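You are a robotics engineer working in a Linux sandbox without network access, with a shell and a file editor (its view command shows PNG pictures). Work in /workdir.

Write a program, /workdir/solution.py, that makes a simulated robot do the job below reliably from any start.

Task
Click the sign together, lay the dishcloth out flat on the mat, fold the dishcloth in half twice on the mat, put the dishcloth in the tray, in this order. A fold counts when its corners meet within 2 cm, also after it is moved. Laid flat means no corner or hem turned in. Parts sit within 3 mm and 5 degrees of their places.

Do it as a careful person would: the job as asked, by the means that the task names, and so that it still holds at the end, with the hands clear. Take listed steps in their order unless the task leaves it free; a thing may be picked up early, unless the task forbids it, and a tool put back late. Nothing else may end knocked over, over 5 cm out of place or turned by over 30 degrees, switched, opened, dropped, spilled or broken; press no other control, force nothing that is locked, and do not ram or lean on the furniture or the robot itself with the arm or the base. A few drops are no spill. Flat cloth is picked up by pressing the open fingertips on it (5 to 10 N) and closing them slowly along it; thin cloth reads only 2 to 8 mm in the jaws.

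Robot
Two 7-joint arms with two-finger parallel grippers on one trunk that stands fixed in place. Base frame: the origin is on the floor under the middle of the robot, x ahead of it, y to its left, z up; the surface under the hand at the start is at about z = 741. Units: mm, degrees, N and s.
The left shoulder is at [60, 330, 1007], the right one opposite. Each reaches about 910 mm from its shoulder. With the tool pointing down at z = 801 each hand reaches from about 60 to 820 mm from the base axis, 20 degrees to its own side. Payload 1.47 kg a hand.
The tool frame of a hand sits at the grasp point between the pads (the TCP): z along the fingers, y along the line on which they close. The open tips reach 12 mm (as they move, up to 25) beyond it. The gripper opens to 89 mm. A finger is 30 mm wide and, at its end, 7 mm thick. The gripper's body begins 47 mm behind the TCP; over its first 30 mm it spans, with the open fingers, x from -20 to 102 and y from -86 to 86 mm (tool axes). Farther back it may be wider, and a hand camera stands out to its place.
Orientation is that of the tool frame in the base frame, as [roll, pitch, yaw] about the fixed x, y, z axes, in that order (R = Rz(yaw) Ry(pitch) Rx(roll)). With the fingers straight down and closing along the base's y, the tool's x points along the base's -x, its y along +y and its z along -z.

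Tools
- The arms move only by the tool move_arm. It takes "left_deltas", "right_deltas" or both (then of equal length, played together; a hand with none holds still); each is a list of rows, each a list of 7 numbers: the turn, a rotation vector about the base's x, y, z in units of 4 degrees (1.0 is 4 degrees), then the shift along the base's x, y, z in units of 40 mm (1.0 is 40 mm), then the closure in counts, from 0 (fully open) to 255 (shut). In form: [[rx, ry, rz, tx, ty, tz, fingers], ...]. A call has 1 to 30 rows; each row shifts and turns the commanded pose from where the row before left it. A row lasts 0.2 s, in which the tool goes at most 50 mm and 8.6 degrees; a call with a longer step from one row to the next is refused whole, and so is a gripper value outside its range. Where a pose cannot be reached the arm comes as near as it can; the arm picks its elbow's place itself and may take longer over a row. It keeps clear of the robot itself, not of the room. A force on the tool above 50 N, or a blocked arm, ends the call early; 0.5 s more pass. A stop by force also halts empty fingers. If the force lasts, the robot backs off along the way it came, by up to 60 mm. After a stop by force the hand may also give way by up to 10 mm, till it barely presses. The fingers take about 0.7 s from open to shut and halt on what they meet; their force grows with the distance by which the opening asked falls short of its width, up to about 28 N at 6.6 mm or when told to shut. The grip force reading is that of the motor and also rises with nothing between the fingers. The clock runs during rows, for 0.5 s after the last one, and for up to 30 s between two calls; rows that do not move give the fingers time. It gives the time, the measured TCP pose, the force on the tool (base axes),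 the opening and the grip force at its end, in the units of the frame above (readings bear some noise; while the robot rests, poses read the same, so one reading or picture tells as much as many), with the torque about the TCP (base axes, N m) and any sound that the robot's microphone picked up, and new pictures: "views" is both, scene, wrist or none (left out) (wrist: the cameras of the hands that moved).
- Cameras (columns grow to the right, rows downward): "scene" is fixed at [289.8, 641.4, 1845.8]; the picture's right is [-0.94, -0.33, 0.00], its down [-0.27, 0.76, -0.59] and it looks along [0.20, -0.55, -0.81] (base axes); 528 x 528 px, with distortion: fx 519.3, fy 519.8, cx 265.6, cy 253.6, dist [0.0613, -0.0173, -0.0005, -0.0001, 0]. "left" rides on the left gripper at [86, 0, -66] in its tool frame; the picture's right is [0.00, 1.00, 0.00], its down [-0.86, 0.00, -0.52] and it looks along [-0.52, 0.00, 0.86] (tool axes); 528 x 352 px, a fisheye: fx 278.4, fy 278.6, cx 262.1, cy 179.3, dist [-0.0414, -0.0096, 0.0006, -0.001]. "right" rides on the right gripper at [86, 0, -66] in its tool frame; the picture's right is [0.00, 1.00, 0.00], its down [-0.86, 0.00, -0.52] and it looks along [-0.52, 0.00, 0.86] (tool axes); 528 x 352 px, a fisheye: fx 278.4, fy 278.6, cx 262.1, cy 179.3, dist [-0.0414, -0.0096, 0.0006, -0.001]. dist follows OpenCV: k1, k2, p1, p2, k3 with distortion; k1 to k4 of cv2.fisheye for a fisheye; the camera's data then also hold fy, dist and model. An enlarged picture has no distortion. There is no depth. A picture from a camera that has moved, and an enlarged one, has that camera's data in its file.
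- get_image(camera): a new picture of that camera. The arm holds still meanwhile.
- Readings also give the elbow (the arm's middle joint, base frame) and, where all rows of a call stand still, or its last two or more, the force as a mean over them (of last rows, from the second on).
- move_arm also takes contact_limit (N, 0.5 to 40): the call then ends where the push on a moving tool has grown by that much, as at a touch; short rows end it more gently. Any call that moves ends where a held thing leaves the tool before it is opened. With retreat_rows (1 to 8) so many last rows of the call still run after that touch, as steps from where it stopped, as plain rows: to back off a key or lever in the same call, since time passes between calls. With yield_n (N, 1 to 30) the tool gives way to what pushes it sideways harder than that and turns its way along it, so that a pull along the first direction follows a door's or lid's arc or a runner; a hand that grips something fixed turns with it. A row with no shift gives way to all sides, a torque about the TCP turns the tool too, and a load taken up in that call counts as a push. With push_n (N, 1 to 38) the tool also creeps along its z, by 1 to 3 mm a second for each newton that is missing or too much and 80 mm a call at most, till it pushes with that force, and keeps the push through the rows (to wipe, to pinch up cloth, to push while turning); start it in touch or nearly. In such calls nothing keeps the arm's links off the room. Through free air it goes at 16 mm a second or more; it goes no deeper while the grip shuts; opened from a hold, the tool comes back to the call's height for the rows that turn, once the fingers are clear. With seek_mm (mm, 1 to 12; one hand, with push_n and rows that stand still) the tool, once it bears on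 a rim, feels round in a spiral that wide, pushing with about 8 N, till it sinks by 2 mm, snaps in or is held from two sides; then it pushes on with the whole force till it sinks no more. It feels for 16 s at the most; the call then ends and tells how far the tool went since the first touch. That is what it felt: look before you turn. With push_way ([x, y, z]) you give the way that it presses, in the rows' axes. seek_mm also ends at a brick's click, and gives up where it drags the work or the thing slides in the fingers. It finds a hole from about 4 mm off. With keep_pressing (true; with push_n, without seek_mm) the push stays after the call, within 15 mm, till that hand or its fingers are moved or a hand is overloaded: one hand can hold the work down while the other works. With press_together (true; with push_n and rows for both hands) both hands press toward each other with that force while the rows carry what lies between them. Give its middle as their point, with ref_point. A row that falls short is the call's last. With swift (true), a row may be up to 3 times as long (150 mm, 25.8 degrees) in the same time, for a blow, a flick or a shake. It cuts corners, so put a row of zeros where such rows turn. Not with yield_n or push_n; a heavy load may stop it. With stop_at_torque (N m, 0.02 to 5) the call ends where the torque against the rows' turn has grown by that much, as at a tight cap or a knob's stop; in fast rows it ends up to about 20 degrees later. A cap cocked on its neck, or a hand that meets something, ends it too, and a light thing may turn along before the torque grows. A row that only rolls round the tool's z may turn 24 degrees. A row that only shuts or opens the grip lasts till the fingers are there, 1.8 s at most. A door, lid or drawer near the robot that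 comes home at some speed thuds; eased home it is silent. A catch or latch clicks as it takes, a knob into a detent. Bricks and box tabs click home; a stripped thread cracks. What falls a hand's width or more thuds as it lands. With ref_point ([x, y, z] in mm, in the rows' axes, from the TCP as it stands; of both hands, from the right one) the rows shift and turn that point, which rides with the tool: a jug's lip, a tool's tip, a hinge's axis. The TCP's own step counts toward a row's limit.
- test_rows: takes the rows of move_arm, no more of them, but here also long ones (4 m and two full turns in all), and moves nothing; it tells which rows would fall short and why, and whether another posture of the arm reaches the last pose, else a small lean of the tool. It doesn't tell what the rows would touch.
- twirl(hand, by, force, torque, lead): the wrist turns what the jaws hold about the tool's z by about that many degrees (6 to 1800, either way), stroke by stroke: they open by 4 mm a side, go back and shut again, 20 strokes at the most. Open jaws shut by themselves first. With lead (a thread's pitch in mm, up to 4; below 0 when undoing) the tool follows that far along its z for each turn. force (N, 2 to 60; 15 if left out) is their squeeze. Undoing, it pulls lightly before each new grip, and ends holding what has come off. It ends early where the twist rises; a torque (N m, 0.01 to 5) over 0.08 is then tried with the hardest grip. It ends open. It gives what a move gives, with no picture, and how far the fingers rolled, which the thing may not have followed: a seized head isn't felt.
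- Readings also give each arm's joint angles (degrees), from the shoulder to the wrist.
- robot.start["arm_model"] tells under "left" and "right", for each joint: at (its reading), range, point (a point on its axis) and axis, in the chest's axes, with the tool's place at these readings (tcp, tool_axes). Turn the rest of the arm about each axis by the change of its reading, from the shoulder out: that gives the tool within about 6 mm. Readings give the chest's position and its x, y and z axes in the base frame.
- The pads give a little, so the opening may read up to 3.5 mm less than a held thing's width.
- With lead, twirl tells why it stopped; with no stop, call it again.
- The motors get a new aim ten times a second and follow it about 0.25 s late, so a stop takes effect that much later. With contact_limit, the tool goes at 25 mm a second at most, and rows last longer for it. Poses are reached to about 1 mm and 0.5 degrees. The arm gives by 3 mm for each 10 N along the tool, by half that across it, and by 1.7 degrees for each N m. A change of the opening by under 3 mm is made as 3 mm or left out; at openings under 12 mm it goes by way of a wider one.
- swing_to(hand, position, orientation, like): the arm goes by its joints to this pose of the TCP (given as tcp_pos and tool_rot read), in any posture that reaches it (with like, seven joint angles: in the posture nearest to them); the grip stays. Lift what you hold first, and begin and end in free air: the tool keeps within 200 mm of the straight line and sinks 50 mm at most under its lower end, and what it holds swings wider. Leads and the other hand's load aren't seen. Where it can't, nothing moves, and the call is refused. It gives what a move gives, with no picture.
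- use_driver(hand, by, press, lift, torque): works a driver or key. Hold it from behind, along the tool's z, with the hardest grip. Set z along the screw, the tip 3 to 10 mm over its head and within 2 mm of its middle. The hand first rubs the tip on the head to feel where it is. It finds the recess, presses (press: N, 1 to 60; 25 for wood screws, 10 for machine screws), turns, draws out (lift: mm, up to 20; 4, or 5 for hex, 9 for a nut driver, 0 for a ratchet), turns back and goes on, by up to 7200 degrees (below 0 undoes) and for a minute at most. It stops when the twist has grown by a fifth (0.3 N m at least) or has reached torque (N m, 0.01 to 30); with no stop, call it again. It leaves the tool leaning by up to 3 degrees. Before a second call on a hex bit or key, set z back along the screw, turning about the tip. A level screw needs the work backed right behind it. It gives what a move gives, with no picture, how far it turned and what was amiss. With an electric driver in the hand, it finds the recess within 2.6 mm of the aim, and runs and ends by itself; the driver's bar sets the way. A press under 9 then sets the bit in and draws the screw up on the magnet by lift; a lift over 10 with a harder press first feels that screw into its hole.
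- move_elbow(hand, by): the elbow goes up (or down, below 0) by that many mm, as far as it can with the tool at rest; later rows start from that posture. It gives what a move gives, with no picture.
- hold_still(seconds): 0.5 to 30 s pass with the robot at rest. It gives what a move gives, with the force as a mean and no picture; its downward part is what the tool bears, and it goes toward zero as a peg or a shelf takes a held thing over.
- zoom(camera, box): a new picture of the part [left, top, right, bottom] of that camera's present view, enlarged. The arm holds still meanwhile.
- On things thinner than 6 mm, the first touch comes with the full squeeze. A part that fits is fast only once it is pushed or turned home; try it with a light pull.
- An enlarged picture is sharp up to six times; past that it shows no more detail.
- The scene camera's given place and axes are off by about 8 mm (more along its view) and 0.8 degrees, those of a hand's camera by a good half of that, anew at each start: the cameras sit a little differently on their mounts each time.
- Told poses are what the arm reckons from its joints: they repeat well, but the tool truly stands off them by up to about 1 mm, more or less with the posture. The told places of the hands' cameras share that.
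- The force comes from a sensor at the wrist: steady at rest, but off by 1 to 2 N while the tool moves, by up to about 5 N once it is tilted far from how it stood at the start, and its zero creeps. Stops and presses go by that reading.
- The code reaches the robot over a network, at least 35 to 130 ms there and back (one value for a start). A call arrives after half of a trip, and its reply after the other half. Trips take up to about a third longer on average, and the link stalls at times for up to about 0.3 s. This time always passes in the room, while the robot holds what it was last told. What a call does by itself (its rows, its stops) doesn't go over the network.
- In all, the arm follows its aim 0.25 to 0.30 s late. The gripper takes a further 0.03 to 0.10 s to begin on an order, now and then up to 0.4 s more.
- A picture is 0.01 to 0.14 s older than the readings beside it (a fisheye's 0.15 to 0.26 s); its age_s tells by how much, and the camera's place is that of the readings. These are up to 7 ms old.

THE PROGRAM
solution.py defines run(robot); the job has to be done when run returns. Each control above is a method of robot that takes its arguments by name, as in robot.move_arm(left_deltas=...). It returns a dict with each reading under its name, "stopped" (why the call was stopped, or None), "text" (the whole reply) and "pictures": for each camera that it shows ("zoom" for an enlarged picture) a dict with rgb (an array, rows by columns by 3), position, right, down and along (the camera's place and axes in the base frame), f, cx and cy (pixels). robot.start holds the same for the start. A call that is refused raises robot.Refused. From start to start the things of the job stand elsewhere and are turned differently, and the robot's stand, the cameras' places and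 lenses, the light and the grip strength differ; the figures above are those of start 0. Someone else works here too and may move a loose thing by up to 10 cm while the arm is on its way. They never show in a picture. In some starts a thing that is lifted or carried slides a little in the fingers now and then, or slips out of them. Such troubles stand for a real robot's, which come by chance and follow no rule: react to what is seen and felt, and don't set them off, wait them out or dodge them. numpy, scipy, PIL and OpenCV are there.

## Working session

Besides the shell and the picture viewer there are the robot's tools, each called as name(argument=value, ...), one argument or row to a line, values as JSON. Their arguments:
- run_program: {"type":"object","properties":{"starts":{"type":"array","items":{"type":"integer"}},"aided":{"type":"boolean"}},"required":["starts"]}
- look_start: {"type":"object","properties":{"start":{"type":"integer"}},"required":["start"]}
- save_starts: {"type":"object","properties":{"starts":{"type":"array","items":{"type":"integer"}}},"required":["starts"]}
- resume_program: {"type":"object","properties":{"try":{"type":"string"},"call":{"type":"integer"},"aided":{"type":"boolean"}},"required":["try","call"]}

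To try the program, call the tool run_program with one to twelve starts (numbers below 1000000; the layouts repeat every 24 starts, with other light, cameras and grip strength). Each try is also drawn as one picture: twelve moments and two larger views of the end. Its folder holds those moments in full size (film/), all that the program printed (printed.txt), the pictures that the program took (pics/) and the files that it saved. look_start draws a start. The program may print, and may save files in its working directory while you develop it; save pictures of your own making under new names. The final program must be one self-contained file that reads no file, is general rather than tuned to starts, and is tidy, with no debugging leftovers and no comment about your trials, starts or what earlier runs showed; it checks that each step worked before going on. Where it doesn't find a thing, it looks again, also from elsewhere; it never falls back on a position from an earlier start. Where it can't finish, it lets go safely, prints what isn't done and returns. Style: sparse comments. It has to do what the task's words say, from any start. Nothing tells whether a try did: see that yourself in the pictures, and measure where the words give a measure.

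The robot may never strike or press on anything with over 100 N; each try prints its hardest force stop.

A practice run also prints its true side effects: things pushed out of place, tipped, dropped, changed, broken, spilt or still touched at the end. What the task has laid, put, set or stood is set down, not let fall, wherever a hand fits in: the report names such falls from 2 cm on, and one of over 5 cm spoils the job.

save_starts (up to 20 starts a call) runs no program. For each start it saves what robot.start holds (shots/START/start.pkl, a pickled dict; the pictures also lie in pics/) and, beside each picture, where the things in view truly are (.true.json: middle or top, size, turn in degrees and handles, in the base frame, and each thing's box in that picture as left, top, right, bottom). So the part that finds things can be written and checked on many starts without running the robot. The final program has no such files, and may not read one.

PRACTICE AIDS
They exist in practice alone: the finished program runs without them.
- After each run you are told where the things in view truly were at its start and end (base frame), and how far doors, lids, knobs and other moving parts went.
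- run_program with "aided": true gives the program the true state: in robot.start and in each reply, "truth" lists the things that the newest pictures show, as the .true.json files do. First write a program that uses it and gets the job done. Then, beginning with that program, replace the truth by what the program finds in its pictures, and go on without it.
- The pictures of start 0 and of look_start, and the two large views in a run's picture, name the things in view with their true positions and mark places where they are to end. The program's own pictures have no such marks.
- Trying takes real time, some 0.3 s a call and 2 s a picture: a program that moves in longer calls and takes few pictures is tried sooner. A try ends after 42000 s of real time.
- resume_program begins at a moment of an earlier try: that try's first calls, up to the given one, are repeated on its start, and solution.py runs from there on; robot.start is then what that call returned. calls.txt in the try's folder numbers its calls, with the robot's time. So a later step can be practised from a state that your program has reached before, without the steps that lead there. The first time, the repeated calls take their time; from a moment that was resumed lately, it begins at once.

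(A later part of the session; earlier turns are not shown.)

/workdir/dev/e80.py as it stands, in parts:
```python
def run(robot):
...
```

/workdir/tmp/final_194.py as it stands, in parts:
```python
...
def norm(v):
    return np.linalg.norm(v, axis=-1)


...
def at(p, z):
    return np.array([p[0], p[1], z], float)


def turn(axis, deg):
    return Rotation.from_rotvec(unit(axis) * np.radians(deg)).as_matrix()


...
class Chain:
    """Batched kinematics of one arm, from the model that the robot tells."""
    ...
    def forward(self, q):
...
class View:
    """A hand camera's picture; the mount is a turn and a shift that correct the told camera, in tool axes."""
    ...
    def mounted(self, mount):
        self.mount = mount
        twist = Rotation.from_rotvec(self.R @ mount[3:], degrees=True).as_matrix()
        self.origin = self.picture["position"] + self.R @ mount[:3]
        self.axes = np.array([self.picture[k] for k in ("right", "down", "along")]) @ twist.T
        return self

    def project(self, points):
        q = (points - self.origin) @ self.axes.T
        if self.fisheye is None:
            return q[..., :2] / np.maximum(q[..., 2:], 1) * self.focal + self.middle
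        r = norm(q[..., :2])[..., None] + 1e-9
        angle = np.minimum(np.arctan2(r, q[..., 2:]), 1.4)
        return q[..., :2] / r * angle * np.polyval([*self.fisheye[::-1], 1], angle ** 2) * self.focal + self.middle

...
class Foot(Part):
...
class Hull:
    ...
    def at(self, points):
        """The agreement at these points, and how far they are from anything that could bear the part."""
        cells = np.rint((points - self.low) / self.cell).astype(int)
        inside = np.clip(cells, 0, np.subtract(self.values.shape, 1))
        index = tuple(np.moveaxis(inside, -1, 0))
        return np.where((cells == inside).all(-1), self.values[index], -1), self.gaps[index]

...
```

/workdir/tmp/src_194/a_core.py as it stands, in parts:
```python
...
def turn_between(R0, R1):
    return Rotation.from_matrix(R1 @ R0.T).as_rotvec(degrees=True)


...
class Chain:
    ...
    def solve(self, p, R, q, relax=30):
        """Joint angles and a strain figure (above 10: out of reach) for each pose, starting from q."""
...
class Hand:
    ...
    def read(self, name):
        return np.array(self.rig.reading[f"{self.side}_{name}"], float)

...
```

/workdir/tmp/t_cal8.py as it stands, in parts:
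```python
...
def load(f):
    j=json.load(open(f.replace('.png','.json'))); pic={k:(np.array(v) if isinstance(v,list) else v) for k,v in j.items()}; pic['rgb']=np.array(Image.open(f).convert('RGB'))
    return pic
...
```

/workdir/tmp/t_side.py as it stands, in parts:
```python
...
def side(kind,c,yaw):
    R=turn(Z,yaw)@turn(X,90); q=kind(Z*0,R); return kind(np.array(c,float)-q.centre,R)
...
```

run_program(
  starts=[271,274,290],
  aided=true,
)

```text
start 271: the program ran to its end; ended at 299 s after 249 calls; force stops 0; side effects: none; picture: runs/195_start271/film.png
truly, at the start (base frame, mm): card frame middle [712.0, -244.0, 768.0], turned 175.0 degrees; offer card middle [581.0, 219.0, 778.0], turned -60.0 degrees; header clip middle [592.0, 334.0, 755.0], turned -137.0 degrees; sign post middle [651.0, -147.0, 749.0], turned -98.0 degrees; sign post middle [597.0, -94.0, 749.0], turned 95.0 degrees; dishcloth middle [361.0, 337.0, 739.0], its own corners [[212.0, 542.0, 741.0], [173.0, 276.0, 679.0], [502.0, 141.0, 742.0], [592.0, 407.0, 741.0]], 100% lying open; mat top [390.0, -50.0, 741.0], turned -90.0 degrees; show tray top [499.0, -434.0, 744.0], turned -95.0 degrees; sign foot middle [615.0, 50.0, 752.0], turned -90.0 degrees; card block middle [579.0, 218.0, 750.0], turned -60.0 degrees; tray middle [499.0, -434.0, 771.0], turned -95.0 degrees; leaflet middle [812.0, 91.0, 873.0], turned -90.0 degrees
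truly, at the end (base frame, mm): card frame middle [712.0, -244.0, 768.0], turned 175.0 degrees; offer card middle [581.0, 219.0, 778.0], turned -60.0 degrees; header clip middle [592.0, 334.0, 755.0], turned -137.0 degrees; sign post middle [651.0, -147.0, 749.0], turned -98.0 degrees; sign post middle [597.0, -94.0, 749.0], turned 95.0 degrees; dishcloth middle [361.0, 337.0, 739.0], its own corners [[212.0, 542.0, 741.0], [173.0, 276.0, 679.0], [502.0, 141.0, 742.0], [592.0, 407.0, 741.0]], 100% lying open; mat top [390.0, -50.0, 741.0], turned -90.0 degrees; show tray top [499.0, -434.0, 744.0], turned -95.0 degrees; sign foot middle [615.0, 50.0, 752.0], turned -90.0 degrees; card block middle [579.0, 218.0, 750.0], turned -60.0 degrees; leaflet middle [812.0, 91.0, 873.0], turned -90.0 degrees

start 274: the program ran to its end; ended at 283 s after 221 calls; force stops 0; side effects: none; picture: runs/195_start274/film.png
truly, at the start (base frame, mm): card frame middle [700.0, -240.0, 768.0], turned -79.0 degrees; offer card middle [743.0, 162.0, 778.0], turned -100.0 degrees; header clip middle [721.0, 269.0, 755.0], turned -3.0 degrees; sign post middle [676.0, -98.0, 750.0], turned -20.0 degrees; sign post middle [767.0, -70.0, 749.0], turned 109.0 degrees; dishcloth middle [461.0, 312.0, 740.0], its own corners [[267.0, 431.0, 698.0], [274.0, 153.0, 736.0], [673.0, 198.0, 741.0], [637.0, 477.0, 741.0]], 100% lying open; mat top [490.0, -50.0, 741.0], turned -90.0 degrees; show tray top [592.0, -472.0, 744.0], turned -91.0 degrees; card block middle [741.0, 163.0, 750.0], turned -100.0 degrees; sign foot middle [715.0, 50.0, 752.0], turned -90.0 degrees; tray middle [592.0, -472.0, 771.0], turned -91.0 degrees
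truly, at the end (base frame, mm): card frame middle [700.0, -240.0, 768.0], turned -79.0 degrees; offer card middle [743.0, 162.0, 778.0], turned -100.0 degrees; header clip middle [721.0, 269.0, 755.0], turned -3.0 degrees; sign post middle [676.0, -98.0, 750.0], turned -20.0 degrees; sign post middle [767.0, -70.0, 749.0], turned 109.0 degrees; dishcloth middle [461.0, 312.0, 740.0], its own corners [[267.0, 431.0, 698.0], [274.0, 153.0, 736.0], [673.0, 198.0, 741.0], [637.0, 477.0, 741.0]], 100% lying open; mat top [490.0, -50.0, 741.0], turned -90.0 degrees; show tray top [592.0, -472.0, 744.0], turned -91.0 degrees; sign foot middle [715.0, 50.0, 752.0], turned -90.0 degrees; card block middle [741.0, 163.0, 750.0], turned -100.0 degrees; leaflet middle [909.0, 50.0, 873.0], turned -90.0 degrees

start 290: the program ran to its end; ended at 301 s after 236 calls; force stops 0; side effects: none; picture: runs/195_start290/film.png
truly, at the start (base frame, mm): card frame middle [746.0, -218.0, 768.0], turned 42.0 degrees; offer card middle [724.0, 163.0, 778.0], turned -62.0 degrees; header clip middle [749.0, 254.0, 755.0], turned -138.0 degrees; sign post middle [621.0, 190.0, 749.0], turned 124.0 degrees; sign post middle [667.0, -189.0, 749.0], turned -68.0 degrees; dishcloth middle [449.0, 237.0, 739.0], its own corners [[273.0, 397.0, 711.0], [276.0, 119.0, 690.0], [634.0, 90.0, 742.0], [655.0, 361.0, 741.0]], 95% lying open; mat top [490.0, -100.0, 741.0], turned -90.0 degrees; show tray top [610.0, -449.0, 744.0], turned -94.0 degrees; tray middle [610.0, -449.0, 771.0], turned -94.0 degrees
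truly, at the end (base frame, mm): card frame middle [746.0, -218.0, 768.0], turned 42.0 degrees; offer card middle [724.0, 163.0, 778.0], turned -62.0 degrees; header clip middle [749.0, 254.0, 755.0], turned -138.0 degrees; sign post middle [621.0, 190.0, 749.0], turned 124.0 degrees; sign post middle [667.0, -189.0, 749.0], turned -68.0 degrees; dishcloth middle [449.0, 237.0, 739.0], its own corners [[273.0, 397.0, 711.0], [276.0, 119.0, 690.0], [634.0, 90.0, 742.0], [655.0, 361.0, 741.0]], 95% lying open; mat top [490.0, -100.0, 741.0], turned -90.0 degrees; show tray top [610.0, -449.0, 744.0], turned -94.0 degrees; sign foot middle [715.0, 0.0, 752.0], turned -90.0 degrees; card block middle [723.0, 162.0, 750.0], turned -62.0 degrees; leaflet middle [909.0, 0.0, 873.0], turned -90.0 degrees
```

```bash
cd /workdir; cat > tmp/t_cal9.py <<'P'
import sys,glob,json,importlib.util,pickle
import numpy as np
spec=importlib.util.spec_from_file_location('S','/workdir/tmp/final_194.py'); S=importlib.util.module_from_spec(spec); spec.loader.exec_module(S)
from scipy.optimize import least_squares
from scipy.spatial.transform import Rotation
np.set_printoptions(precision=2,suppress=True,linewidth=200)
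def analyse(run,side,verbose=True):
    D=pickle.load(open(f'/workdir/runs/{run}/cal.pkl','rb')); p,R=D['foot']; p=S.at(p,740); ch=S.Chain(D['start'],side)
    O=[o for o in D['out'] if o['side']==side and o['sup']>.6]
    V=[S.View(o['pic'],o['p'],o['R'],89) for o in O]; Q=np.array([o['q'] for o in O])
    _,_,pts,axs=ch.forward(Q)
    def misses(v):
        face=S.Foot.face@(S.turn(S.Z,v[9])@R).T+p+v[6:9]; r=[]
        for w,o,P,A in zip(V,O,pts,axs):
            m=v[:6].copy()
            if len(v)>10:
                m+=np.r_[o['R'].T@(np.radians(v[10:17])@np.cross(A,w.picture['position']-P)),o['R'].T@(v[10:17]@A)]
            r.append((w.mounted(m).project(face)-o['corners'])*S.norm(p-w.origin)/w.focal[0])
        return np.array(r)
    v=least_squares(lambda v:np.r_[misses(v).ravel()/.4,v[:3]/4,v[3:6]/.4,v[8]/.5],np.zeros(10),loss='soft_l1').x
    v2=least_squares(lambda v:np.r_[misses(v).ravel()/.4,v[:3]/4,v[3:6]/.4,v[8]/.5,v[10:]/.1],np.zeros(17),loss='soft_l1').x
    m,m2=misses(v),misses(v2); print(run,side,v,'%.2f'%m.std(),'\n   joints',v2,'%.2f'%m2.std())
    if verbose:
        for o,k,k2 in zip(O,m,m2): print(o['q'].round().astype(int),k.mean(0),k2.mean(0))
if __name__=='__main__':
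    analyse('195_start271','left')
    for r,s in (('195_start271','right'),('195_start274','left'),('195_start274','right'),('195_start290','left'),('195_start290','right')): analyse(r,s,False)
P
python3 tmp/t_cal9.py
```

```text
195_start271 left [-1.83 -0.82 -6.37  0.82 -0.45 -1.86 -4.83  3.71 -0.07  2.07] 0.96 
   joints [-2.32 -0.13 -6.56 -0.01 -0.32  0.23 -6.12  1.47 -0.03 -0.06 -0.   -0.04  0.08  0.03  0.37  0.01 -0.01] 0.17
[ -12   32   10  106   60   62 -130] [-0.8  -0.76] [ 0.1  -0.09]
[   2   49    7   63   28   82 -117] [ 0.08 -0.56] [-0.02  0.11]
[   1   28    9  106   43   47 -109] [-0.15 -0.02] [ 0.03 -0.09]
[   0   23    8  106   41   52 -106] [-0.03 -0.66] [ 0.02 -0.19]
[  13   39    6   79   12   65 -104] [0.7  0.01] [ 0.13 -0.05]
[  13   36    7   76   12   71 -103] [ 0.75 -0.49] [ 0.08 -0.03]
[ 11  16   9 127  65  20 -96] [-0.53  0.84] [-0.09  0.31]
[ 11   8   7 130  57  24 -88] [-0.11  0.17] [ 0.05 -0.  ]
[ 14  28   5  98  15  49 -78] [0.49 0.07] [-0.08 -0.1 ]
[ 14  25   5  96  14  55 -76] [ 1.03 -0.37] [ 0.12 -0.  ]
[ 22  20   1 111  13  37 -45] [0.3 0.1] [-0.12 -0.08]
[ 22  17   0 108  12  43 -43] [ 0.84 -0.22] [-0.13 -0.08]
[ 58  31   5 131  78 -52 -21] [-2.64  0.51] [0.09 0.34]
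[ 56  39   3 128  71 -51 -16] [-2.78 -0.15] [ 0.06 -0.15]
[ 27  21   1 159   1 -55   0] [-3.44 -0.  ] [-0.25  0.02]
[ 26  31   1 151   0 -58   0] [-3.18 -0.12] [ 0.04 -0.2 ]
[ 28  14  -1 113   0  38   0] [ 0.66 -0.02] [-0.21  0.05]
[ 28  18  -1 116   1  31   0] [0.16 0.16] [-0.11  0.16]
[ 27  13   1 142   1 -10  -1] [-1.73  0.1 ] [-0.03  0.02]
[ 28   4   0 144   1  -3  -1] [-1.4   0.04] [-0.2   0.04]
[ -6  32  -3 131 -79 -51  22] [-2.54 -0.64] [ 0.1  -0.21]
[ 33  17  -2 108 -12  43  43] [1.11 0.16] [0.16 0.13]
[ 33  20  -2 111 -13  36  44] [ 0.38 -0.01] [-0.03  0.14]
[ 38  25  -4  95 -15  55  76] [1.08 0.4 ] [0.08 0.12]
[ 39  28  -4  99 -16  49  78] [ 0.64 -0.02] [-0.07  0.02]
[ 40   8  -4 130 -58  25  89] [-0.34 -0.46] [-0.07 -0.11]
[ 40  15  -6 127 -66  20  97] [-0.5  -0.61] [ 0.   -0.05]
[ 39  36  -4  76 -13  71 104] [0.53 0.24] [-0.3  -0.18]
[ 40  39  -4  79 -14  65 105] [1.   0.14] [0.23 0.04]
[ 53  23  -7 106 -41  52 105] [0.09 0.19] [0.12 0.06]
[ 52  28  -8 106 -43  47 108] [-0.19 -0.39] [-0.02 -0.18]
[ 53  48  -9  64 -26  82 116] [0.31 0.45] [-0.    0.05]
[ 52  50 -10  68 -26  76 118] [ 0.31 -0.08] [ 0.03 -0.18]
[ 61  72 -16  42 -33  93 122] [0.13 0.51] [0.   0.11]
[ 67  33 -11 106 -59  61 130] [-0.68  0.44] [0.4  0.14]
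[ 65  37 -13 106 -62  57 132] [-1.12  0.1 ] [-0.04  0.1 ]
195_start271 right [ 0.18 -1.85 -1.54 -0.37 -0.27  0.03 -3.95  5.07  0.55  0.16] 0.17 
   joints [ 0.24 -1.87 -1.52 -0.39 -0.28  0.09 -3.97  5.15  0.12  0.11  0.    0.06  0.   -0.03 -0.   -0.01 -0.01] 0.16
195_start274 left [ 3.85 -3.59 -3.56 -0.16 -0.26 -0.11  2.14  1.98 -0.19  0.07] 0.20 
   joints [ 3.83 -3.67 -3.52 -0.14 -0.25 -0.16  2.19  1.81  0.21  0.1   0.02 -0.04 -0.    0.01 -0.03  0.01  0.01] 0.18
195_start274 right [-1.89 -1.45  3.18 -0.4   0.42  0.82  1.08  1.84  1.02 -0.48] 0.94 
   joints [-1.52 -1.2   4.11  0.02  0.32  0.16  2.46  0.94  0.49 -0.04  0.01 -0.04 -0.22  0.07  0.29 -0.15  0.02] 0.18
195_start290 left [ 2.3   3.85  1.87  0.9   0.14  0.24  2.87 -1.3   0.79  0.15] 0.66 
   joints [ 1.85  3.89  1.25  0.66  0.22  0.63  2.51 -0.42 -0.13 -0.14  0.01  0.16 -0.13 -0.12  0.2   0.11 -0.03] 0.18
195_start290 right [-1.65  0.73  2.98  0.14  0.1  -0.97  1.36 -0.8   0.47  0.02] 0.32 
   joints [-1.41  1.14  3.37 -0.01  0.06 -0.46  2.27 -0.89  0.74 -0.47  0.   -0.01 -0.01 -0.04 -0.08 -0.05 -0.02] 0.19
```

```bash
cd /workdir; cat src/g_sign.py
```

```text
# ---------------------------------------------------------------- handling the parts

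SEATS = ((Post, Foot, (32, 0, 14)), (Post, Foot, (-32, 0, 14)), (Frame, Foot, (0, 0, 74)),
         (Card, Frame, (0, 0, 17)), (Clip, Card, (0, 0, 50)))
SEARCH = ((0, 0), (0, 1), (0, -1), (1.3, 0), (-1.3, 0), (0, 2), (0, -2), (0, 3.1), (0, -3.1), (0, 4.2), (0, -4.2))


def locate(rig, kind):
    """A loose part of this kind; if one is missing the table is searched again, and from under the cloth."""
    for shift in (0, 60, -60, None):
        loose = sorted((part for part in rig.all(kind) if not part.host), key=lambda part: part.fumbled)
        if any(part.touches_cloth for part in loose[:1]) and kind is not Card:
            uncover(rig)
        for part in loose:
            if not (part.confirmed or inspect(rig, part)):
                rig.parts.remove(part)
                rig.strayed = True
        if len(rig.all(kind)) == dict(KIT)[kind]:
            if loose[0].touches_cloth and kind is not Card and not rig.uncovered:
                return locate(rig, kind)
            return loose[0]
        if shift is None:
            raise Hopeless(f"the {kind.__name__.lower()} was not found")
        if shift == 60 or not (shift or rig.strayed):
            uncover(rig)
        rig.doubted, views = [], list(look_over(rig, shift))
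        take_stock(rig, views, [kind])
        if len(rig.all(kind)) < dict(KIT)[kind] and rig.strayed:
            hunt(rig, kind, views)


def look_again(hand, part):
    """Measures a part from the place where the hand waits to take it."""
    part.confirmed, part.fumbled, hand.rig.fumbles = False, part.fumbled + 1, hand.rig.fumbles + 1
    if settle_on(hand.rig, part, [hand.eye.zoom(part.centre, 130)], 4) < max(0.3, 0.82 - 0.2 * hand.rig.fumbles):
        raise Failed(f"the {part.name} has been moved")


def take_hold(hand, part, width, hold, back=Z):
    """Counts the part as held if the fingers have shut to its width; if not they open and draw back."""
    if not -4.5 < hand.width - width < 2.5 or hand.width < 0.3:
        hand.grip(opening_for(width))
        hand.move(hand.aim_p + back * HOVER)
        part.missed += 1
        raise Failed(f"the {part.name} was not gripped")
    R = hand.R @ hold[1].T
    part.place(hand.p - R @ hold[0], R, holder=hand)
    hand.held, hand.squeezed, hand.rig.fumbles = part, float(hand.width), 0


def pick(hand, part, grip):
    p, R = compose(part.pose, grip.take)
    hand.other.park()
    hand.grip(opening_for(grip.width))
    hand.go(p + grip.back * HOVER, R)
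    look_again(hand, part)
    p, R = compose(part.pose, grip.take)
    hand.move(p + grip.back * 35, R, rest=1)
    hand.play(hand.line(p, step=5), contact_limit=5)
    if (hand.p - p) @ grip.back < 3:
        hand.grip(0)
    take_hold(hand, part, grip.width, grip.hold, grip.back)
    hand.move(hand.aim_p + grip.back * 18, step=4)
    hand.move(hand.aim_p + grip.back * (HOVER - 18), step=12)


def hand_over(card, give, take, goal, grip):
    """One hand pinches the flat card by its ends, with a corner of each fingertip, and holds it out for the other to take by its faces."""
    giver, taker, (p, R) = give.hand, take.hand, give.track[0]
    pinched = card.R.T @ (p - card.p), card.R.T @ R
    taker.park()
    taker.grip(opening_for(grip.width))
    giver.grip(89)
    giver.go(p + lead(R) * 60, R, give.posture)
    look_again(giver, card)
    (low, R), *track = carrying(card, pinched, goal)
    giver.home_in(low + Z * 5, R)
    giver.play([(None, None, None)] * 8, push_n=8, push_way=DOWN)
    giver.play([(None, None, w) for w in (85, 81, 77, 73, 0, 0, 0, 0)], push_n=8, push_way=DOWN)
    take_hold(giver, card, 84, pinched)
    try:
        together([giver], [[(p, R, None) for p, R in track]])
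        p, R = take.track[0]
        taker.go(p + lead(R) * 60, R, take.posture)
        still_held(giver)
        measure(giver.rig, card, [giver.eye.zoom(card.centre, 130)], (0.5, 1, 3), (8, 1, 1), axes=card.R)
        p, R = compose(card.pose, grip.hold)
        taker.move(p + lead(R) * 35, R)
        taker.move(p, step=6, rest=1)
        taker.grip(0)
        take_hold(taker, card, grip.width, grip.hold, -R[:, 2])
    except Failed:
        if giver.held:
            still_held(giver)
            giver.play(giver.line(at(giver.aim_p, low[2]), step=5), contact_limit=2.5)
            let_go(giver, (at(card.p, MAT), card.R))
        raise
    giver.held = None
    giver.grip(89)
    giver.move(giver.aim_p - giver.aim_R[:, 2] * 80, step=10)
    giver.park()
    taker.play(taker.line(taker.aim_p + Z * 90, step=12))


def lose(hand, part, how):
    """Gives a part up as fallen from where it last was."""
    part.fallen, part.confirmed, hand.rig.strayed = True, False, True
    part.place(at(part.p, TABLE), turn(Z, hand.outward(part.p) + 90))
    raise Failed(f"the {part.name} {how}")


def still_held(hand):
    if hand.width < hand.squeezed - min(2, hand.squeezed / 2):
        part, hand.held = hand.held, None
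        lose(hand, part, "slipped out of the fingers")


def tool_for(hand, pose):
    """The pose of the tool that brings the held part to this pose."""
    p, R = hand.held.local
    return pose[0] - pose[1] @ R.T @ p, pose[1] @ R.T


def let_go(hand, pose, host=None):
    hand.grip(opening_for(hand.squeezed))
    part, hand.held = hand.held, None
    part.place(*pose, host=host)
    top = max(piece[:, 2].max() for piece in part.pieces())
    hand.move(at(hand.aim_p, max(hand.aim_p[2] + HOVER, top + 40)), step=12)


def set_down(hand, pose):
    p, R = tool_for(hand, pose)
    hand.go(p + Z * HOVER, R)
    still_held(hand)
    part = hand.held
    if not hand.play(hand.line(p + Z * 14, step=5), contact_limit=5):
        hand.play(hand.line(p - Z * 3, step=3), contact_limit=2.5)
    part.confirmed, part.fumbled = abs(hand.p[2] - p[2]) < 4 and type(part) is Post, 0
    let_go(hand, pose)


def watch(hand, point):
    """Brings the other camera to look at the point along this hand's closing line; returns the cameras that see it."""
    watcher = hand.other
    watcher.grip(89)
    spots = watcher.eye.vantages(point, watcher.outward(point) + np.arange(-60, 61, 20), (50, 65, 78), (270, 340), 8)
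    arm = hand.body(hand.q[None], hand.width)[0]
    arm = arm[arm[:, 3] > 10]

    def drawback(spot):
        camera = spot[0] + spot[1] @ watcher.eye.place
        line = np.linspace(camera, point, 12)[:-1, None]
        gap = (norm(line - arm[:, :3]) - arm[:, 3]).min()
        return (spot[3] + 12 * (1 - abs(unit(point - camera) @ hand.R[:, 1])) + max(0, 30 - gap) / 4
                + max(0, 45 - watcher.room(spot[2][None], 89)[0]) / 4)

    for spot in sorted(spots, key=drawback)[:3]:
        try:
            watcher.go(*spot[:3])
            return [hand.eye, watcher.eye.agreeing_with(hand.eye)]
        except Failed:
            continue
    return [hand.eye]


def find_in_fingers(hand, views):
    """Measures the held part, which may have slid or turned between the pads; returns the share of its outline that is seen."""
    part, (p, R), fits = hand.held, hand.held.pose, []
    for twist, slid in itertools.product((0, 10, -10, 22, -22, 34, -34), (0, 8, 16)):
        if fits and fits[0][0] > 0.93 or abs(twist) > 10 and max(fits, key=lambda way: way[0])[0] > 0.6:
            break
        spin = turn(hand.R[:, 1], twist)
        part.place(hand.p + spin @ (p - hand.p) - Z * slid, spin @ R, hand)
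        fits.append((measure(hand.rig, part, views, (4, 0.5, 4), (0.3, 4, 0.3), axes=hand.R) + 0.08 * (not fits), part.pose))
    support, pose = max(fits, key=lambda way: way[0])
    part.place(*(pose if support > 0.45 else (p, R)), hand)
    return support


def sight_in(hand, eyes, foot, host):
    """Measures the held part and the sign with both cameras; along the sign the watching one alone compares the two."""
    rig, part = hand.rig, hand.held
    near = [eye.zoom(part.centre, 140) for eye in eyes]
    if find_in_fingers(hand, near) <= 0.45:
        raise Failed(f"the {part.name} is not seen in the fingers")
    whole = [eye.zoom((foot.centre + host.centre) / 2, 170 + host.p[2] - TABLE) for eye in eyes]
    if settle_on(rig, foot, whole, 6) < (0.35 if foot.confirmed else 0.5):
        raise Failed("the foot has been moved")
    if host is not foot:
        measure(rig, host, [eye.zoom(host.centre, 140) for eye in eyes], (0, 0.7, 0.7), (0.7, 0.3, 0.5), (3, 2, 1, 0.6), host.R)
    if type(part) in (Card, Clip):
        for thing, views in ((part, near), (foot, whole)):
            measure(rig, thing, views[-1:], (2, 0, 0), (0, 0, 0), (3, 2, 1, 0.6), foot.R)


def has_slid(hand, eyes):
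    """Measures the held part again; tells whether it has come to sit differently in the fingers."""
    part, (p, R) = hand.held, hand.held.pose
    still_held(hand)
    support = find_in_fingers(hand, [eye.zoom(part.centre, 140) for eye in eyes])
    dbg('slid?', round(support, 2), (part.p - p).round(1), turn_between(R, part.R).round(1))  #dbg
    if support > 0.7 and (abs(part.p[2] - p[2]) > 2.5 or norm(turn_between(R, part.R)) > 3):
        return True
    part.place(p, R, hand)
    return False


def jaws_part(hand, zero):
    """Whether the clip sinks under a firm push, as it does only with the card's edge right between its jaws."""
    level = hand.p[2] - 3
    bear_down(hand, zero, 24, level - 1)
    return hand.p[2] < level


def feel_in(hand, eyes, pose, axes):
    """Lowers the held part at places around its seat till it enters; returns the force before that, or None if the part has slid."""
    rig, part, clicks, zero = hand.rig, hand.held, hand.rig.clicks, hand.force
    (p, R), stops, resists = tool_for(hand, pose), [], part.resists
    if hand.play(hand.line(p + Z * (part.travel + 5), step=2.5), contact_limit=4):
        if rig.clicks > clicks:
            return zero
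        if has_slid(hand, eyes):
            return None
        raise Failed(f"the {part.name} meets something above its seat")
    for along, across in SEARCH[:7 if type(part) is Card else None]:
        hand.home_in(p + axes @ (along, across, 0) + Z * (part.travel + 5), R)
        zero = hand.force
        hand.play(hand.line(hand.aim_p - Z * (part.travel + 6), step=2), contact_limit=3)
        dbg(part.name, along, across, 'left', hand.p - p, hand.force)  #dbg
        if hand.p[2] > p[2] + resists and rig.clicks == clicks:
            bear_down(hand, zero, 6, p[2])
            dbg('  pushed', hand.p - p, hand.force)  #dbg
        if rig.clicks > clicks or hand.p[2] < p[2] + resists and (type(part) is not Clip or jaws_part(hand, zero)):
            return zero
        stops.append(hand.p[2] - p[2])
        resists = part.resists + max(0, np.median(stops) - part.travel - 2) * (len(stops) > 1)
        if len(stops) % 3 == 2 and has_slid(hand, eyes):
            return None
    raise Failed(f"the {part.name} does not go in")


def click_in(hand, foot, host, seat):
    """Fits the held part into its seat, which is given in the host's frame."""
    rig, part = hand.rig, hand.held
    p, R = tool_for(hand, compose(host.pose, seat))
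    hand.other.park()
    hand.go(p + Z * HOVER, R)
    still_held(hand)
    eyes = watch(hand, (part.centre + compose(host.pose, seat)[0]) / 2)
    sight_in(hand, eyes, foot, host)
    pose, clicks = compose(host.pose, seat), rig.clicks
    p, R = tool_for(hand, pose)
    hand.move(p + Z * HOVER, R)
    for _ in range(3):
        if (zero := feel_in(hand, eyes, pose, host.R)) is not None:
            break
    else:
        raise Failed(f"the {part.name} keeps sliding in the fingers")
    home = rig.clicks > clicks or bear_down(hand, zero, part.takes, tool_for(hand, pose)[0][2] - 5)
    let_go(hand, pose, host)
    if not home:
        press_home(rig, part)


def bear_down(hand, zero, limit, lowest):
    """Pushes straight down till a click is heard or the limit is reached, then eases off; tells whether it got so far.

    Under load the arm gives outward and pitches, which would jam the part; each step takes that back.
    """
    p, R, aim_R, clicks = hand.p, hand.R, hand.aim_R, hand.rig.clicks
    way = -Z - 0.27 * heading(hand.outward(p))
    for _ in range(20):
        sideways = at(0.3 * (hand.force - zero) + (p - hand.p) * (0.3 if hand.held else 1), 0)
        step = (hand.aim_p + min(3.5, limit / 3) * way + sideways, R @ hand.R.T @ hand.aim_R, None)
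        stopped = hand.play([step, (None, None, None)])
        dbg2('     ', (hand.p - p).round(1), (hand.force - zero).round(1), stopped or '', 'snap' if 'snap' in hand.rig.reading['text'] else '')  #dbg
        home = hand.rig.clicks > clicks or (hand.force - zero)[2] > limit
        if home or stopped or hand.p[2] < lowest:
            break
    hand.play(hand.line(hand.p, aim_R, rows=4))
    return home


def press_home(rig, part):
    """Presses on the part with the shut fingertips, or their lower edge where the tool leans; tells whether it is felt to be home."""
    top, lift, ways = part.p + part.R[:, 2] * part.crown, Z * (part.height - part.crown + 30), []
    tilts = np.repeat((0, 15, 30), 4)
    tools = np.array([tool(bearing(part.R[:, 0]) + spin, tilt) for spin, tilt in zip(itertools.cycle((0, 90, 180, 270)), tilts)])
    places = top - tools[:, :, 2] * tip(0) + tools[:, :, 0] * 14 * (tilts > 0)[:, None]
    for hand in rig.hands:
        q, strain = hand.chain.postures(places, tools)
        strain = np.maximum(strain, hand.chain.solve(places + lift, tools, q, relax=0)[1])
        cost = strain + tilts / 5 + 100 * (hand.room(q, 0, [other for other in rig.parts if other.host], alone=True) < 5)
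        cost += 50 * (part.crown < part.height) * (np.abs(tools[:, :, 0] @ part.R[:, 0]) > 0.5) * (tilts > 0)
        ways.append((cost.min(), hand, places[cost.argmin()], tools[cost.argmin()]))
    _, hand, p, R = min(ways, key=lambda way: way[0])
    hand.other.park()
    hand.grip(0)
    hand.go(p + lift, R)
    hand.home_in(p + Z * 14, R)
    zero = hand.force
    hand.play(hand.line(hand.aim_p - Z * 17, step=3), contact_limit=3)
    dbg('press left', hand.p - p, hand.side, round(np.degrees(np.arccos(min(1, -R[2, 2])))))  #dbg
    home = bear_down(hand, zero, 38, p[2] - 6) and hand.p[2] < p[2] + 1.5
    dbg2('pressed', hand.p - p)  #dbg
    hand.move(p + lift)
    return home


def proudness(rig, part):
    """How far a fitted part stands above its seat; None if it is not seen there."""
    foot = rig.all(Foot)[0]
    seat, place = part.local, foot.local
    hands = sorted(rig.hands, key=lambda hand: norm(part.p - hand.chain.shoulder))
    for hand in hands:
        spots = hand.eye.vantages(part.centre, hand.outward(part.p) + np.arange(-40, 41, 20), (50, 65), (260,), alone=True)
        for spot in sorted(spots, key=lambda spot: spot[3] + 6 * abs(spot[1][:, 0] @ foot.R[:, 0]) - 4 * spot[1][2, 2])[:1]:
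            hand.other.park()
            hand.grip(89)
            hand.go(*spot[:3])
            views = [hand.eye.zoom((part.centre + foot.centre) / 2, 150 + part.p[2] - TABLE)]
            rig.parts.remove(part)
            if settle_on(rig, foot, views, 4) < 0.6:
                settle_on(rig, foot, views, 8)
            rig.parts.append(part)
            support = measure(rig, part, views, (1.5, 0.5, 5), (0.5, 1.5, 0.5), axes=part.R)
            proud, part.local, foot.local = part.local[0][2] - seat[0][2], seat, place
            dbg('check', part.name, round(support, 2), round(proud, 1))  #dbg
            if support > 0.5:
                return proud
    return None


def back_off(rig):
    """Takes both hands up and away from whatever they are close to."""
    for hand in rig.hands:
        hand.aim_p, hand.aim_R = hand.p, hand.R
        if hand.held is None and hand.opening < 20:
            hand.grip(45)
        if hand.room(hand.q[None], hand.width, alone=True)[0] < 25:
            hand.play(hand.line(hand.p + Z * 60, step=12))


def free_spot(rig):
    spots = np.array([rig.mat[0] + (dx, dy, 0) for dx in (0, -70, 60) for dy in (-40, -130, 40)])
    return spots[np.minimum(rig.clearance(np.c_[spots, np.zeros(len(spots))][:, None], floor=False), 130).argmax()]


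def make_sure(rig, part):
    """Looks at a fitted part and presses it home if it stands proud; tells whether it is seen in its seat."""
    for attempt in range(3):
        proud = proudness(rig, part)
        if proud is None or proud < 2:
            return proud is not None
        if press_home(rig, part) and attempt:
            return True
    raise Hopeless(f"the {part.name} does not go home")


def fetch(rig, part, seat):
    """Gets the part into a hand and returns the pose in which that hand can seat it, or else takes a step toward that."""
    seats, spot = [(seat[0], seat[1] @ turn(Z, spin)) for spin in part.spins], free_spot(rig)
    if way := part.missed < 2 and plan(rig, part, seats, spot):
        hand, grip, pose, final = way
        dbg('PLAN', part.name, hand.side, final)  #dbg
        pick(hand, part, grip)
        return pose if final else set_down(hand, pose)
    if way := part.missed < 2 and type(part) is Card and part.flat and plan_hand_over(rig, part, seats, spot):
        dbg('HANDOVER', way[0].hand.side, way[0].cost, way[1].cost, fmt(way[2][0]), fmt(way[2][1][:, 2] * 100), fmt(way[0].track[0][1].T * 100))  #dbg
        hand_over(part, *way[:-1])
        return way[-1]
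    part.confirmed, part.missed = False, 0
    for foot in rig.all(Foot):
        if norm(part.centre - foot.p) < 200:
            inspect(rig, foot)
    stance = way_out(rig, part, spot)
    dbg('DRAG', part.name, stance.hand.side, stance.cost, fmt(part.centre), fmt(stance.track[-1][0] - stance.track[0][0]), fmt(stance.track[0][1] * 100))  #dbg
    slide([stance], 10)
    before = part.pose
    part.place(part.p + stance.track[-1][0] - stance.track[0][0], part.R)
    if not inspect(rig, part):
        part.place(*before)
    return None


def look_on_sign(rig, part, p, R):
    """Looks for a part that has fallen at its seat; it may have dropped in or, if it is the card, stick there askew."""
    kind = type(part)
    expected = [kind(p + Z * up, R) for up in (0, part.travel / 2, part.travel)]
    askew = [R @ turn(Y, twist) for twist in (32, -32) if kind is Card]
    rig.parts.remove(part)
    if not examine(rig, kind, expected[0].centre, expected + [kind(expected[1].centre - A[:, 2] * part.height / 2, A) for A in askew]):
        rig.parts.append(part)


def dropped_in(rig, kind, host, seat):
    """Presses home a loose part that is known to sit in its seat; tells whether there was one."""
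    for part in rig.all(kind):
        if part.confirmed and not (part.host or part.holder) and part.sits_in(*compose(host.pose, seat)):
            part.place(*compose(host.pose, seat), host=host)
            felt = press_home(rig, part)
            if not (make_sure(rig, part) or felt):
                lose(rig.right, part, "is not in its place")
            return True
    return False


def mount(rig, kind, host, place):
    """Gets one part into its place on the host, picking up from wherever a failed attempt has left off."""
    foot, seat, troubles = rig.all(Foot)[0], (np.array(place, float), np.eye(3)), 0
    foot.confirmed = False
    for _ in range(18):
        hand = next((hand for hand in rig.hands if hand.held), None)
        try:
            for part in rig.all(kind):
                if part.host and norm(part.local[0] - place) < 10:
                    if make_sure(rig, part):
                        return
                    lose(rig.right, part, "is not in its place")
                fallen, part.fallen = part.fallen, False
                if fallen and norm((part.p - compose(host.pose, seat)[0])[:2]) < 30:
                    look_on_sign(rig, part, *compose(host.pose, seat))
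            if hand:
                still_held(hand)
                if not inspect(rig, foot) or troubles % (4 if kind is Card else 2) == 0:
                    put_aside(hand)
                    if not (foot.confirmed or inspect(rig, foot)):
                        raise Failed("the foot was not found")
                    continue
            else:
                part = locate(rig, kind)
                if dropped_in(rig, kind, host, seat):
                    return
                pose = fetch(rig, part, compose(host.pose, seat))
                if not pose:
                    continue
                hand, seat = part.holder, (seat[0], host.R.T @ pose[1])
            click_in(hand, foot, host, seat)
        except Failed as why:
            print(f"Trying again: {why}.")
            troubles += 1
            back_off(rig)
    raise Hopeless(f"the {kind.__name__.lower()} could not be fitted")


def put_aside(hand):
    """Sets the held part down on the mat in the way that suits the arm best."""
    part = hand.held
    rests = part.rests(free_spot(hand.rig)) or Part.rests(part, free_spot(hand.rig))
    rests += [(p, R @ turn(Z, spin)) for p, R in rests for spin in part.spins if type(part) is Post]
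    rests, lifts = zip(*[((p + Z * lift, R), lift) for p, R in rests for lift in (0, 5, 10)])
    hold = (-part.local[1].T @ part.local[0], part.local[1].T)
    hand.held = None
    cost = effort(hand, [Grip(hold, hold, hand.squeezed, True, 0)], rests, part)[0] + np.multiply(lifts, 5)
    hand.held = part
    if not np.isfinite(cost.min()):
        raise Failed(f"the {part.name} cannot be set down")
    hand.other.park()
    set_down(hand, rests[cost.argmin()])


def build_sign(rig):
    for kind, host, place in SEATS:
        mount(rig, kind, next(part for part in rig.all(host) if host is Foot or part.host), place)
```

```bash
cd /workdir; cat > tmp/t_cal10.py <<'P'
from t_cal9 import *
def cv(run,side,true):
    D=pickle.load(open(f'/workdir/runs/{run}/cal.pkl','rb')); p,R=D['foot']; p=S.at(p,740); ch=S.Chain(D['start'],side)
    O=[o for o in D['out'] if o['side']==side and o['sup']>.6]
    V=[S.View(o['pic'],o['p'],o['R'],89) for o in O]; Q=np.array([o['q'] for o in O])
    _,strain=ch.solve(np.array([o['p'] for o in O]),np.array([o['R'] for o in O]),Q,0)
    ch_=[int(strain.argmin())]
    for _ in range(6): ch_.append(max(range(len(O)),key=lambda i:min(S.norm(S.turn_between(O[i]['R'],O[j]['R'])) for j in ch_)-strain[i]))
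    _,_,pts,axs=ch.forward(Q)
    def misses(v,idx):
        face=S.Foot.face@(S.turn(S.Z,v[9])@R).T+p+v[6:9]; r=[]
        for i in idx:
            w,o,P,A=V[i],O[i],pts[i],axs[i]
            m=v[:6]+np.r_[o['R'].T@(np.radians(v[10:17])@np.cross(A,w.picture['position']-P)),o['R'].T@(v[10:17]@A)]
            r.append((w.mounted(m).project(face)-o['corners'])*S.norm(p-w.origin)/w.focal[0])
        return np.array(r)
    for pr in (1e-3,.03,.06,.12):
        v=least_squares(lambda v:np.r_[misses(v,ch_).ravel()/.4,v[:3]/4,v[3:6]/.4,v[8]/.5,v[10:]/pr/np.array([.5,.5,.7,.5,1,1,1])],np.zeros(17),loss='soft_l1',x_scale='jac').x
        m=misses(v,range(len(O))); print(run[-3:],side[0],pr,'fit %.2f all %.2f max %.2f'%(misses(v,ch_).std(),m.std(),S.norm(m.mean(1)).max()),'mount',v[:6],'foot',p+v[6:9]-true,v[10:])
for r,t in (('195_start271',(615,50,740)),('195_start274',(715,50,740)),('195_start290',(715,0,740))):
    for s in ('left','right'): cv(r,s,t)
P
cd tmp; python3 t_cal10.py
```

```text
271 l 0.001 fit 1.16 all 1.09 max 4.15 mount [-3.67 -4.46 -6.71 -0.42 -0.05 -0.86] foot [-0.14 -0.94 -0.71] [-0. -0.  0. -0.  0.  0.  0.]
271 l 0.03 fit 0.13 all 0.22 max 0.68 mount [-3.39 -0.59 -6.51 -0.07 -0.11  0.07] foot [-1.12 -3.1  -0.57] [-0.   -0.    0.03  0.    0.36  0.   -0.  ]
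271 l 0.06 fit 0.13 all 0.21 max 0.64 mount [-3.36 -0.56 -6.52 -0.07 -0.12  0.1 ] foot [-1.19 -3.24 -0.52] [-0.   -0.01  0.05  0.    0.36  0.   -0.  ]
271 l 0.12 fit 0.12 all 0.21 max 0.62 mount [-3.33 -0.59 -6.53 -0.08 -0.12  0.11] foot [-1.22 -3.31 -0.39] [-0.   -0.03  0.05  0.01  0.36  0.   -0.01]
271 r 0.001 fit 0.14 all 0.18 max 0.47 mount [-0.36 -1.76 -1.43 -0.24 -0.15 -0.21] foot [0.7  0.06 0.43] [ 0.  0. -0. -0.  0. -0. -0.]
271 r 0.03 fit 0.12 all 0.19 max 0.52 mount [-0.44 -1.79 -1.41 -0.22 -0.13 -0.23] foot [0.77 0.07 0.43] [ 0.   -0.   -0.01 -0.    0.02 -0.   -0.  ]
271 r 0.06 fit 0.12 all 0.20 max 0.53 mount [-0.41 -1.78 -1.41 -0.21 -0.14 -0.24] foot [0.81 0.02 0.45] [ 0.   -0.   -0.02 -0.01  0.03  0.   -0.01]
271 r 0.12 fit 0.12 all 0.20 max 0.53 mount [-0.37 -1.75 -1.4  -0.2  -0.15 -0.23] foot [ 0.85 -0.04  0.45] [ 0.    0.   -0.03 -0.01  0.03  0.01 -0.02]
274 l 0.001 fit 0.21 all 0.21 max 0.61 mount [ 3.35 -3.15 -3.67 -0.13 -0.15  0.1 ] foot [ 0.17  0.01 -0.28] [ 0. -0. -0. -0. -0. -0. -0.]
274 l 0.03 fit 0.17 all 0.23 max 0.61 mount [ 3.4  -2.86 -3.51  0.02 -0.16 -0.02] foot [ 0.39  0.17 -0.3 ] [ 0.   -0.   -0.    0.   -0.04 -0.02  0.  ]
274 l 0.06 fit 0.17 all 0.23 max 0.60 mount [ 3.41 -2.85 -3.48  0.03 -0.16 -0.03] foot [ 0.4   0.18 -0.28] [ 0.   -0.01  0.    0.01 -0.05 -0.02  0.  ]
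274 l 0.12 fit 0.17 all 0.24 max 0.62 mount [ 3.39 -2.84 -3.46  0.03 -0.16 -0.02] foot [ 0.36  0.17 -0.17] [ 0.   -0.04  0.    0.03 -0.05 -0.02  0.01]
274 r 0.001 fit 0.88 all 0.97 max 2.85 mount [-1.09 -2.96  3.39 -0.76  0.23  0.48] foot [-1.01 -0.34  1.01] [ 0. -0. -0. -0.  0. -0.  0.]
274 r 0.03 fit 0.18 all 0.29 max 0.90 mount [-1.72 -2.26  3.76 -0.26  0.41  0.1 ] foot [ 0.21 -0.74  0.64] [ 0.    0.   -0.18  0.    0.28 -0.11  0.  ]
274 r 0.06 fit 0.17 all 0.27 max 0.82 mount [-1.71 -2.29  3.82 -0.27  0.4   0.09] foot [ 0.27 -0.84  0.39] [ 0.    0.02 -0.19  0.01  0.28 -0.13  0.  ]
274 r 0.12 fit 0.17 all 0.27 max 0.83 mount [-1.69 -2.31  3.85 -0.27  0.4   0.1 ] foot [ 0.26 -0.89  0.13] [ 0.    0.04 -0.2   0.02  0.28 -0.14  0.  ]
290 l 0.001 fit 0.54 all 0.71 max 2.28 mount [0.64 4.85 1.3  1.1  0.59 0.36] foot [ 0.84 -0.76  0.68] [ 0.  0. -0.  0.  0.  0. -0.]
290 l 0.03 fit 0.19 all 0.31 max 0.96 mount [0.9  3.9  1.02 0.52 0.5  0.99] foot [ 0.54 -0.28  0.75] [ 0.    0.01 -0.09  0.    0.18  0.05 -0.  ]
290 l 0.06 fit 0.18 all 0.29 max 0.87 mount [0.98 3.93 0.99 0.55 0.48 0.93] foot [ 0.55 -0.07  0.62] [ 0.    0.02 -0.11  0.    0.18  0.06 -0.01]
290 l 0.12 fit 0.18 all 0.28 max 0.81 mount [1.09 3.91 0.99 0.57 0.45 0.87] foot [0.57 0.03 0.37] [ 0.    0.06 -0.12 -0.02  0.19  0.06 -0.04]
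290 r 0.001 fit 0.30 all 0.33 max 0.80 mount [-0.89  1.19  3.21  0.23 -0.1  -0.88] foot [-0.49 -0.32  0.45] [-0. -0. -0. -0. -0. -0. -0.]
290 r 0.03 fit 0.15 all 0.24 max 0.69 mount [-1.5   1.05  3.59  0.06  0.09 -0.69] foot [ 0.41 -0.37  0.25] [ 0.   -0.   -0.01 -0.01 -0.06 -0.09 -0.  ]
290 r 0.06 fit 0.15 all 0.25 max 0.75 mount [-1.55  1.04  3.63  0.04  0.1  -0.67] foot [ 0.52 -0.42  0.25] [ 0.   -0.   -0.02 -0.01 -0.07 -0.09 -0.01]
290 r 0.12 fit 0.14 all 0.25 max 0.78 mount [-1.56  1.06  3.65  0.03  0.11 -0.64] foot [ 0.58 -0.44  0.22] [ 0.    0.   -0.02 -0.01 -0.07 -0.1  -0.03]
```

```bash
cd /workdir/tmp; python3 - <<'P'
s=open('t_cal10.py').read()
s=s.replace("    for pr in (1e-3,.03,.06,.12):","    L=np.mean([np.cross(axs[i],O[i]['p']-pts[i]) for i in ch_],0)\n    for pr,k in ((.05,.2),(.1,.2),(.1,.5)):")
s=s.replace("v[10:]/pr/np.array([.5,.5,.7,.5,1,1,1])]","v[10:]/pr,np.radians(v[10:])@L/k]")
open('t_cal10.py','w').write(s)
P
python3 t_cal10.py; grep -n "mount\b\|mounted\|landmark\|\.q\b" ../src/[a-z]_*.py | cut -c1-170
```

```text
271 l 0.05 fit 0.13 all 0.21 max 0.65 mount [-3.37 -0.58 -6.52 -0.07 -0.12  0.09] foot [-0.87 -2.61 -0.5 ] [-0.06 -0.01  0.04  0.01  0.36  0.   -0.  ]
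271 l 0.1 fit 0.12 all 0.21 max 0.62 mount [-3.33 -0.57 -6.54 -0.08 -0.12  0.1 ] foot [-0.88 -2.59 -0.46] [-0.07 -0.02  0.05  0.01  0.36  0.   -0.01]
271 l 0.1 fit 0.12 all 0.21 max 0.62 mount [-3.33 -0.61 -6.54 -0.09 -0.12  0.11] foot [-0.92 -2.69 -0.36] [-0.06 -0.03  0.05  0.02  0.36  0.   -0.01]
271 r 0.05 fit 0.12 all 0.19 max 0.52 mount [-0.4  -1.79 -1.42 -0.22 -0.14 -0.23] foot [0.73 0.12 0.41] [ 0.01  0.01 -0.02 -0.01  0.03  0.   -0.  ]
271 r 0.1 fit 0.12 all 0.20 max 0.52 mount [-0.36 -1.76 -1.42 -0.21 -0.15 -0.23] foot [0.71 0.13 0.41] [ 0.02  0.01 -0.03 -0.01  0.03  0.01 -0.02]
271 r 0.1 fit 0.12 all 0.20 max 0.53 mount [-0.36 -1.76 -1.41 -0.21 -0.15 -0.24] foot [0.75 0.11 0.4 ] [ 0.02  0.01 -0.03 -0.02  0.03  0.01 -0.02]
274 l 0.05 fit 0.17 all 0.24 max 0.63 mount [ 3.4  -2.86 -3.49  0.03 -0.16 -0.03] foot [ 0.34  0.17 -0.33] [ 0.   -0.01  0.    0.02 -0.04 -0.02  0.  ]
274 l 0.1 fit 0.17 all 0.25 max 0.70 mount [ 3.39 -2.85 -3.47  0.03 -0.16 -0.03] foot [ 0.32  0.18 -0.33] [ 0.   -0.02  0.    0.03 -0.05 -0.03  0.01]
274 l 0.1 fit 0.17 all 0.24 max 0.67 mount [ 3.38 -2.85 -3.47  0.03 -0.16 -0.02] foot [ 0.31  0.18 -0.19] [ 0.   -0.04  0.    0.04 -0.05 -0.03  0.01]
274 r 0.05 fit 0.17 all 0.27 max 0.80 mount [-1.71 -2.26  3.8  -0.26  0.4   0.1 ] foot [-0.57  0.51  0.41] [ 0.12  0.01 -0.19  0.02  0.28 -0.13  0.  ]
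274 r 0.1 fit 0.17 all 0.26 max 0.70 mount [-1.7  -2.27  3.85 -0.26  0.4   0.09] foot [-0.59  0.55  0.35] [ 0.13  0.01 -0.2   0.03  0.28 -0.14  0.  ]
274 r 0.1 fit 0.17 all 0.26 max 0.81 mount [-1.7  -2.29  3.85 -0.27  0.4   0.1 ] foot [-0.51  0.45  0.2 ] [ 0.12  0.03 -0.2   0.02  0.28 -0.14  0.  ]
290 l 0.05 fit 0.18 all 0.27 max 0.76 mount [0.97 3.94 1.02 0.53 0.49 0.97] foot [ 0.26 -0.99  0.9 ] [ 0.07  0.01 -0.1  -0.02  0.18  0.07 -0.01]
290 l 0.1 fit 0.18 all 0.25 max 0.57 mount [1.09 3.96 1.   0.57 0.46 0.91] foot [ 0.26 -1.01  0.94] [ 0.08  0.02 -0.12 -0.04  0.19  0.08 -0.03]
290 l 0.1 fit 0.18 all 0.26 max 0.69 mount [1.11 3.95 1.   0.57 0.45 0.89] foot [ 0.23 -0.85  0.56] [ 0.07  0.05 -0.12 -0.03  0.19  0.07 -0.03]
290 r 0.05 fit 0.15 all 0.25 max 0.77 mount [-1.51  1.06  3.59  0.05  0.09 -0.66] foot [ 0.35 -0.34  0.09] [ 0.01  0.01 -0.02 -0.   -0.07 -0.09 -0.  ]
290 r 0.1 fit 0.15 all 0.26 max 0.84 mount [-1.55  1.07  3.61  0.04  0.1  -0.64] foot [ 0.38 -0.33  0.05] [ 0.01  0.01 -0.02 -0.   -0.07 -0.1  -0.02]
290 r 0.1 fit 0.15 all 0.25 max 0.79 mount [-1.53  1.05  3.64  0.03  0.1  -0.64] foot [ 0.47 -0.29  0.13] [ 0.01  0.01 -0.02 -0.02 -0.07 -0.1  -0.02]
../src/a_core.py:347:        theirs = self.other.body(self.other.q[None], self.other.width)[0]
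../src/a_core.py:354:        start, base = self.q, np.arange(7) == 0
../src/a_core.py:362:        ends, best = self.room(np.array([self.q, goal]), self.width).min(), (-np.inf, None)
../src/a_core.py:370:            dbg2('route', self.q.round(), goal.round(), self.other.q.round(), best[0], ends)  #dbg
../src/a_core.py:376:        start = self.q
../src/a_core.py:400:        if np.abs(q - self.q).max() < 12 and self.room(polyline([self.q, q + 1e-3], 3), self.width).min() > 10:
../src/b_view.py:6:    """A hand camera's picture; the mount is a turn and a shift that correct the told camera, in tool axes."""
../src/b_view.py:8:    def __init__(self, picture, p, R, width, mount=np.zeros(6)):
../src/b_view.py:15:        self.mounted(mount)
../src/b_view.py:17:    def mounted(self, mount):
../src/b_view.py:18:        self.mount = mount
../src/b_view.py:19:        twist = Rotation.from_rotvec(self.R @ mount[3:], degrees=True).as_matrix()
../src/b_view.py:20:        self.origin = self.picture["position"] + self.R @ mount[:3]
../src/b_view.py:48:        self.hand, self.mount, self.landmark = hand, np.zeros(6), None
../src/b_view.py:55:    calibrated = property(lambda self: self.landmark is not None)
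../src/b_view.py:58:        """A copy that, as long as the hand rests, places things near the landmark where the other arm does."""
../src/b_view.py:59:        twin, gap = copy.copy(self), at(other.landmark, TABLE) - self.landmark
../src/b_view.py:60:        twin.mount = self.mount + np.r_[self.hand.R.T @ gap * (norm(gap) < 5), 0, 0, 0]
../src/b_view.py:64:        return View(picture, self.hand.p, self.hand.R, self.hand.width, self.mount)
../src/b_view.py:72:        hand, lens = self.hand, self.lens.mounted(self.mount)
../src/d_parts.py:252:        return np.ravel([(view.mounted(v[:6]).project(face) - corners) * norm(p - view.origin) / view.focal[0]
../src/d_parts.py:258:    eye.mount, eye.landmark = v[:6], p + v[6:9]
../src/d_parts.py:259:    foot.place(at(eye.landmark, TABLE), turn(Z, v[9]) @ R)
../src/e_chart.py:80:        self.free = [~own_hand(view, 5 if view.mount.any() else 16) & (colours[..., 2] > -1.7)
../src/e_chart.py:233:    lean, rise = 3 if type(part) is Card and part.in_block else 0, 0.3 if views[0].mount.any() else 5
../src/e_chart.py:418:    if KEEP_HUNT: pickle.dump(dict(kind=kind.__name__, centre=centre, expected=[q.pose for q in expected], views=[[({**v.picture, 'rgb': cv2.imencod
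../src/e_chart.py:470:    chart = Chart([view.mounted(eye.mount) for view, eye in views.items()])
../src/g_sign.py:150:    arm = hand.body(hand.q[None], hand.width)[0]
../src/g_sign.py:343:        if hand.room(hand.q[None], hand.width, alone=True)[0] < 25:
../src/g_sign.py:411:def mount(rig, kind, host, place):
../src/g_sign.py:467:        mount(rig, kind, next(part for part in rig.all(host) if host is Foot or part.host), place)
```

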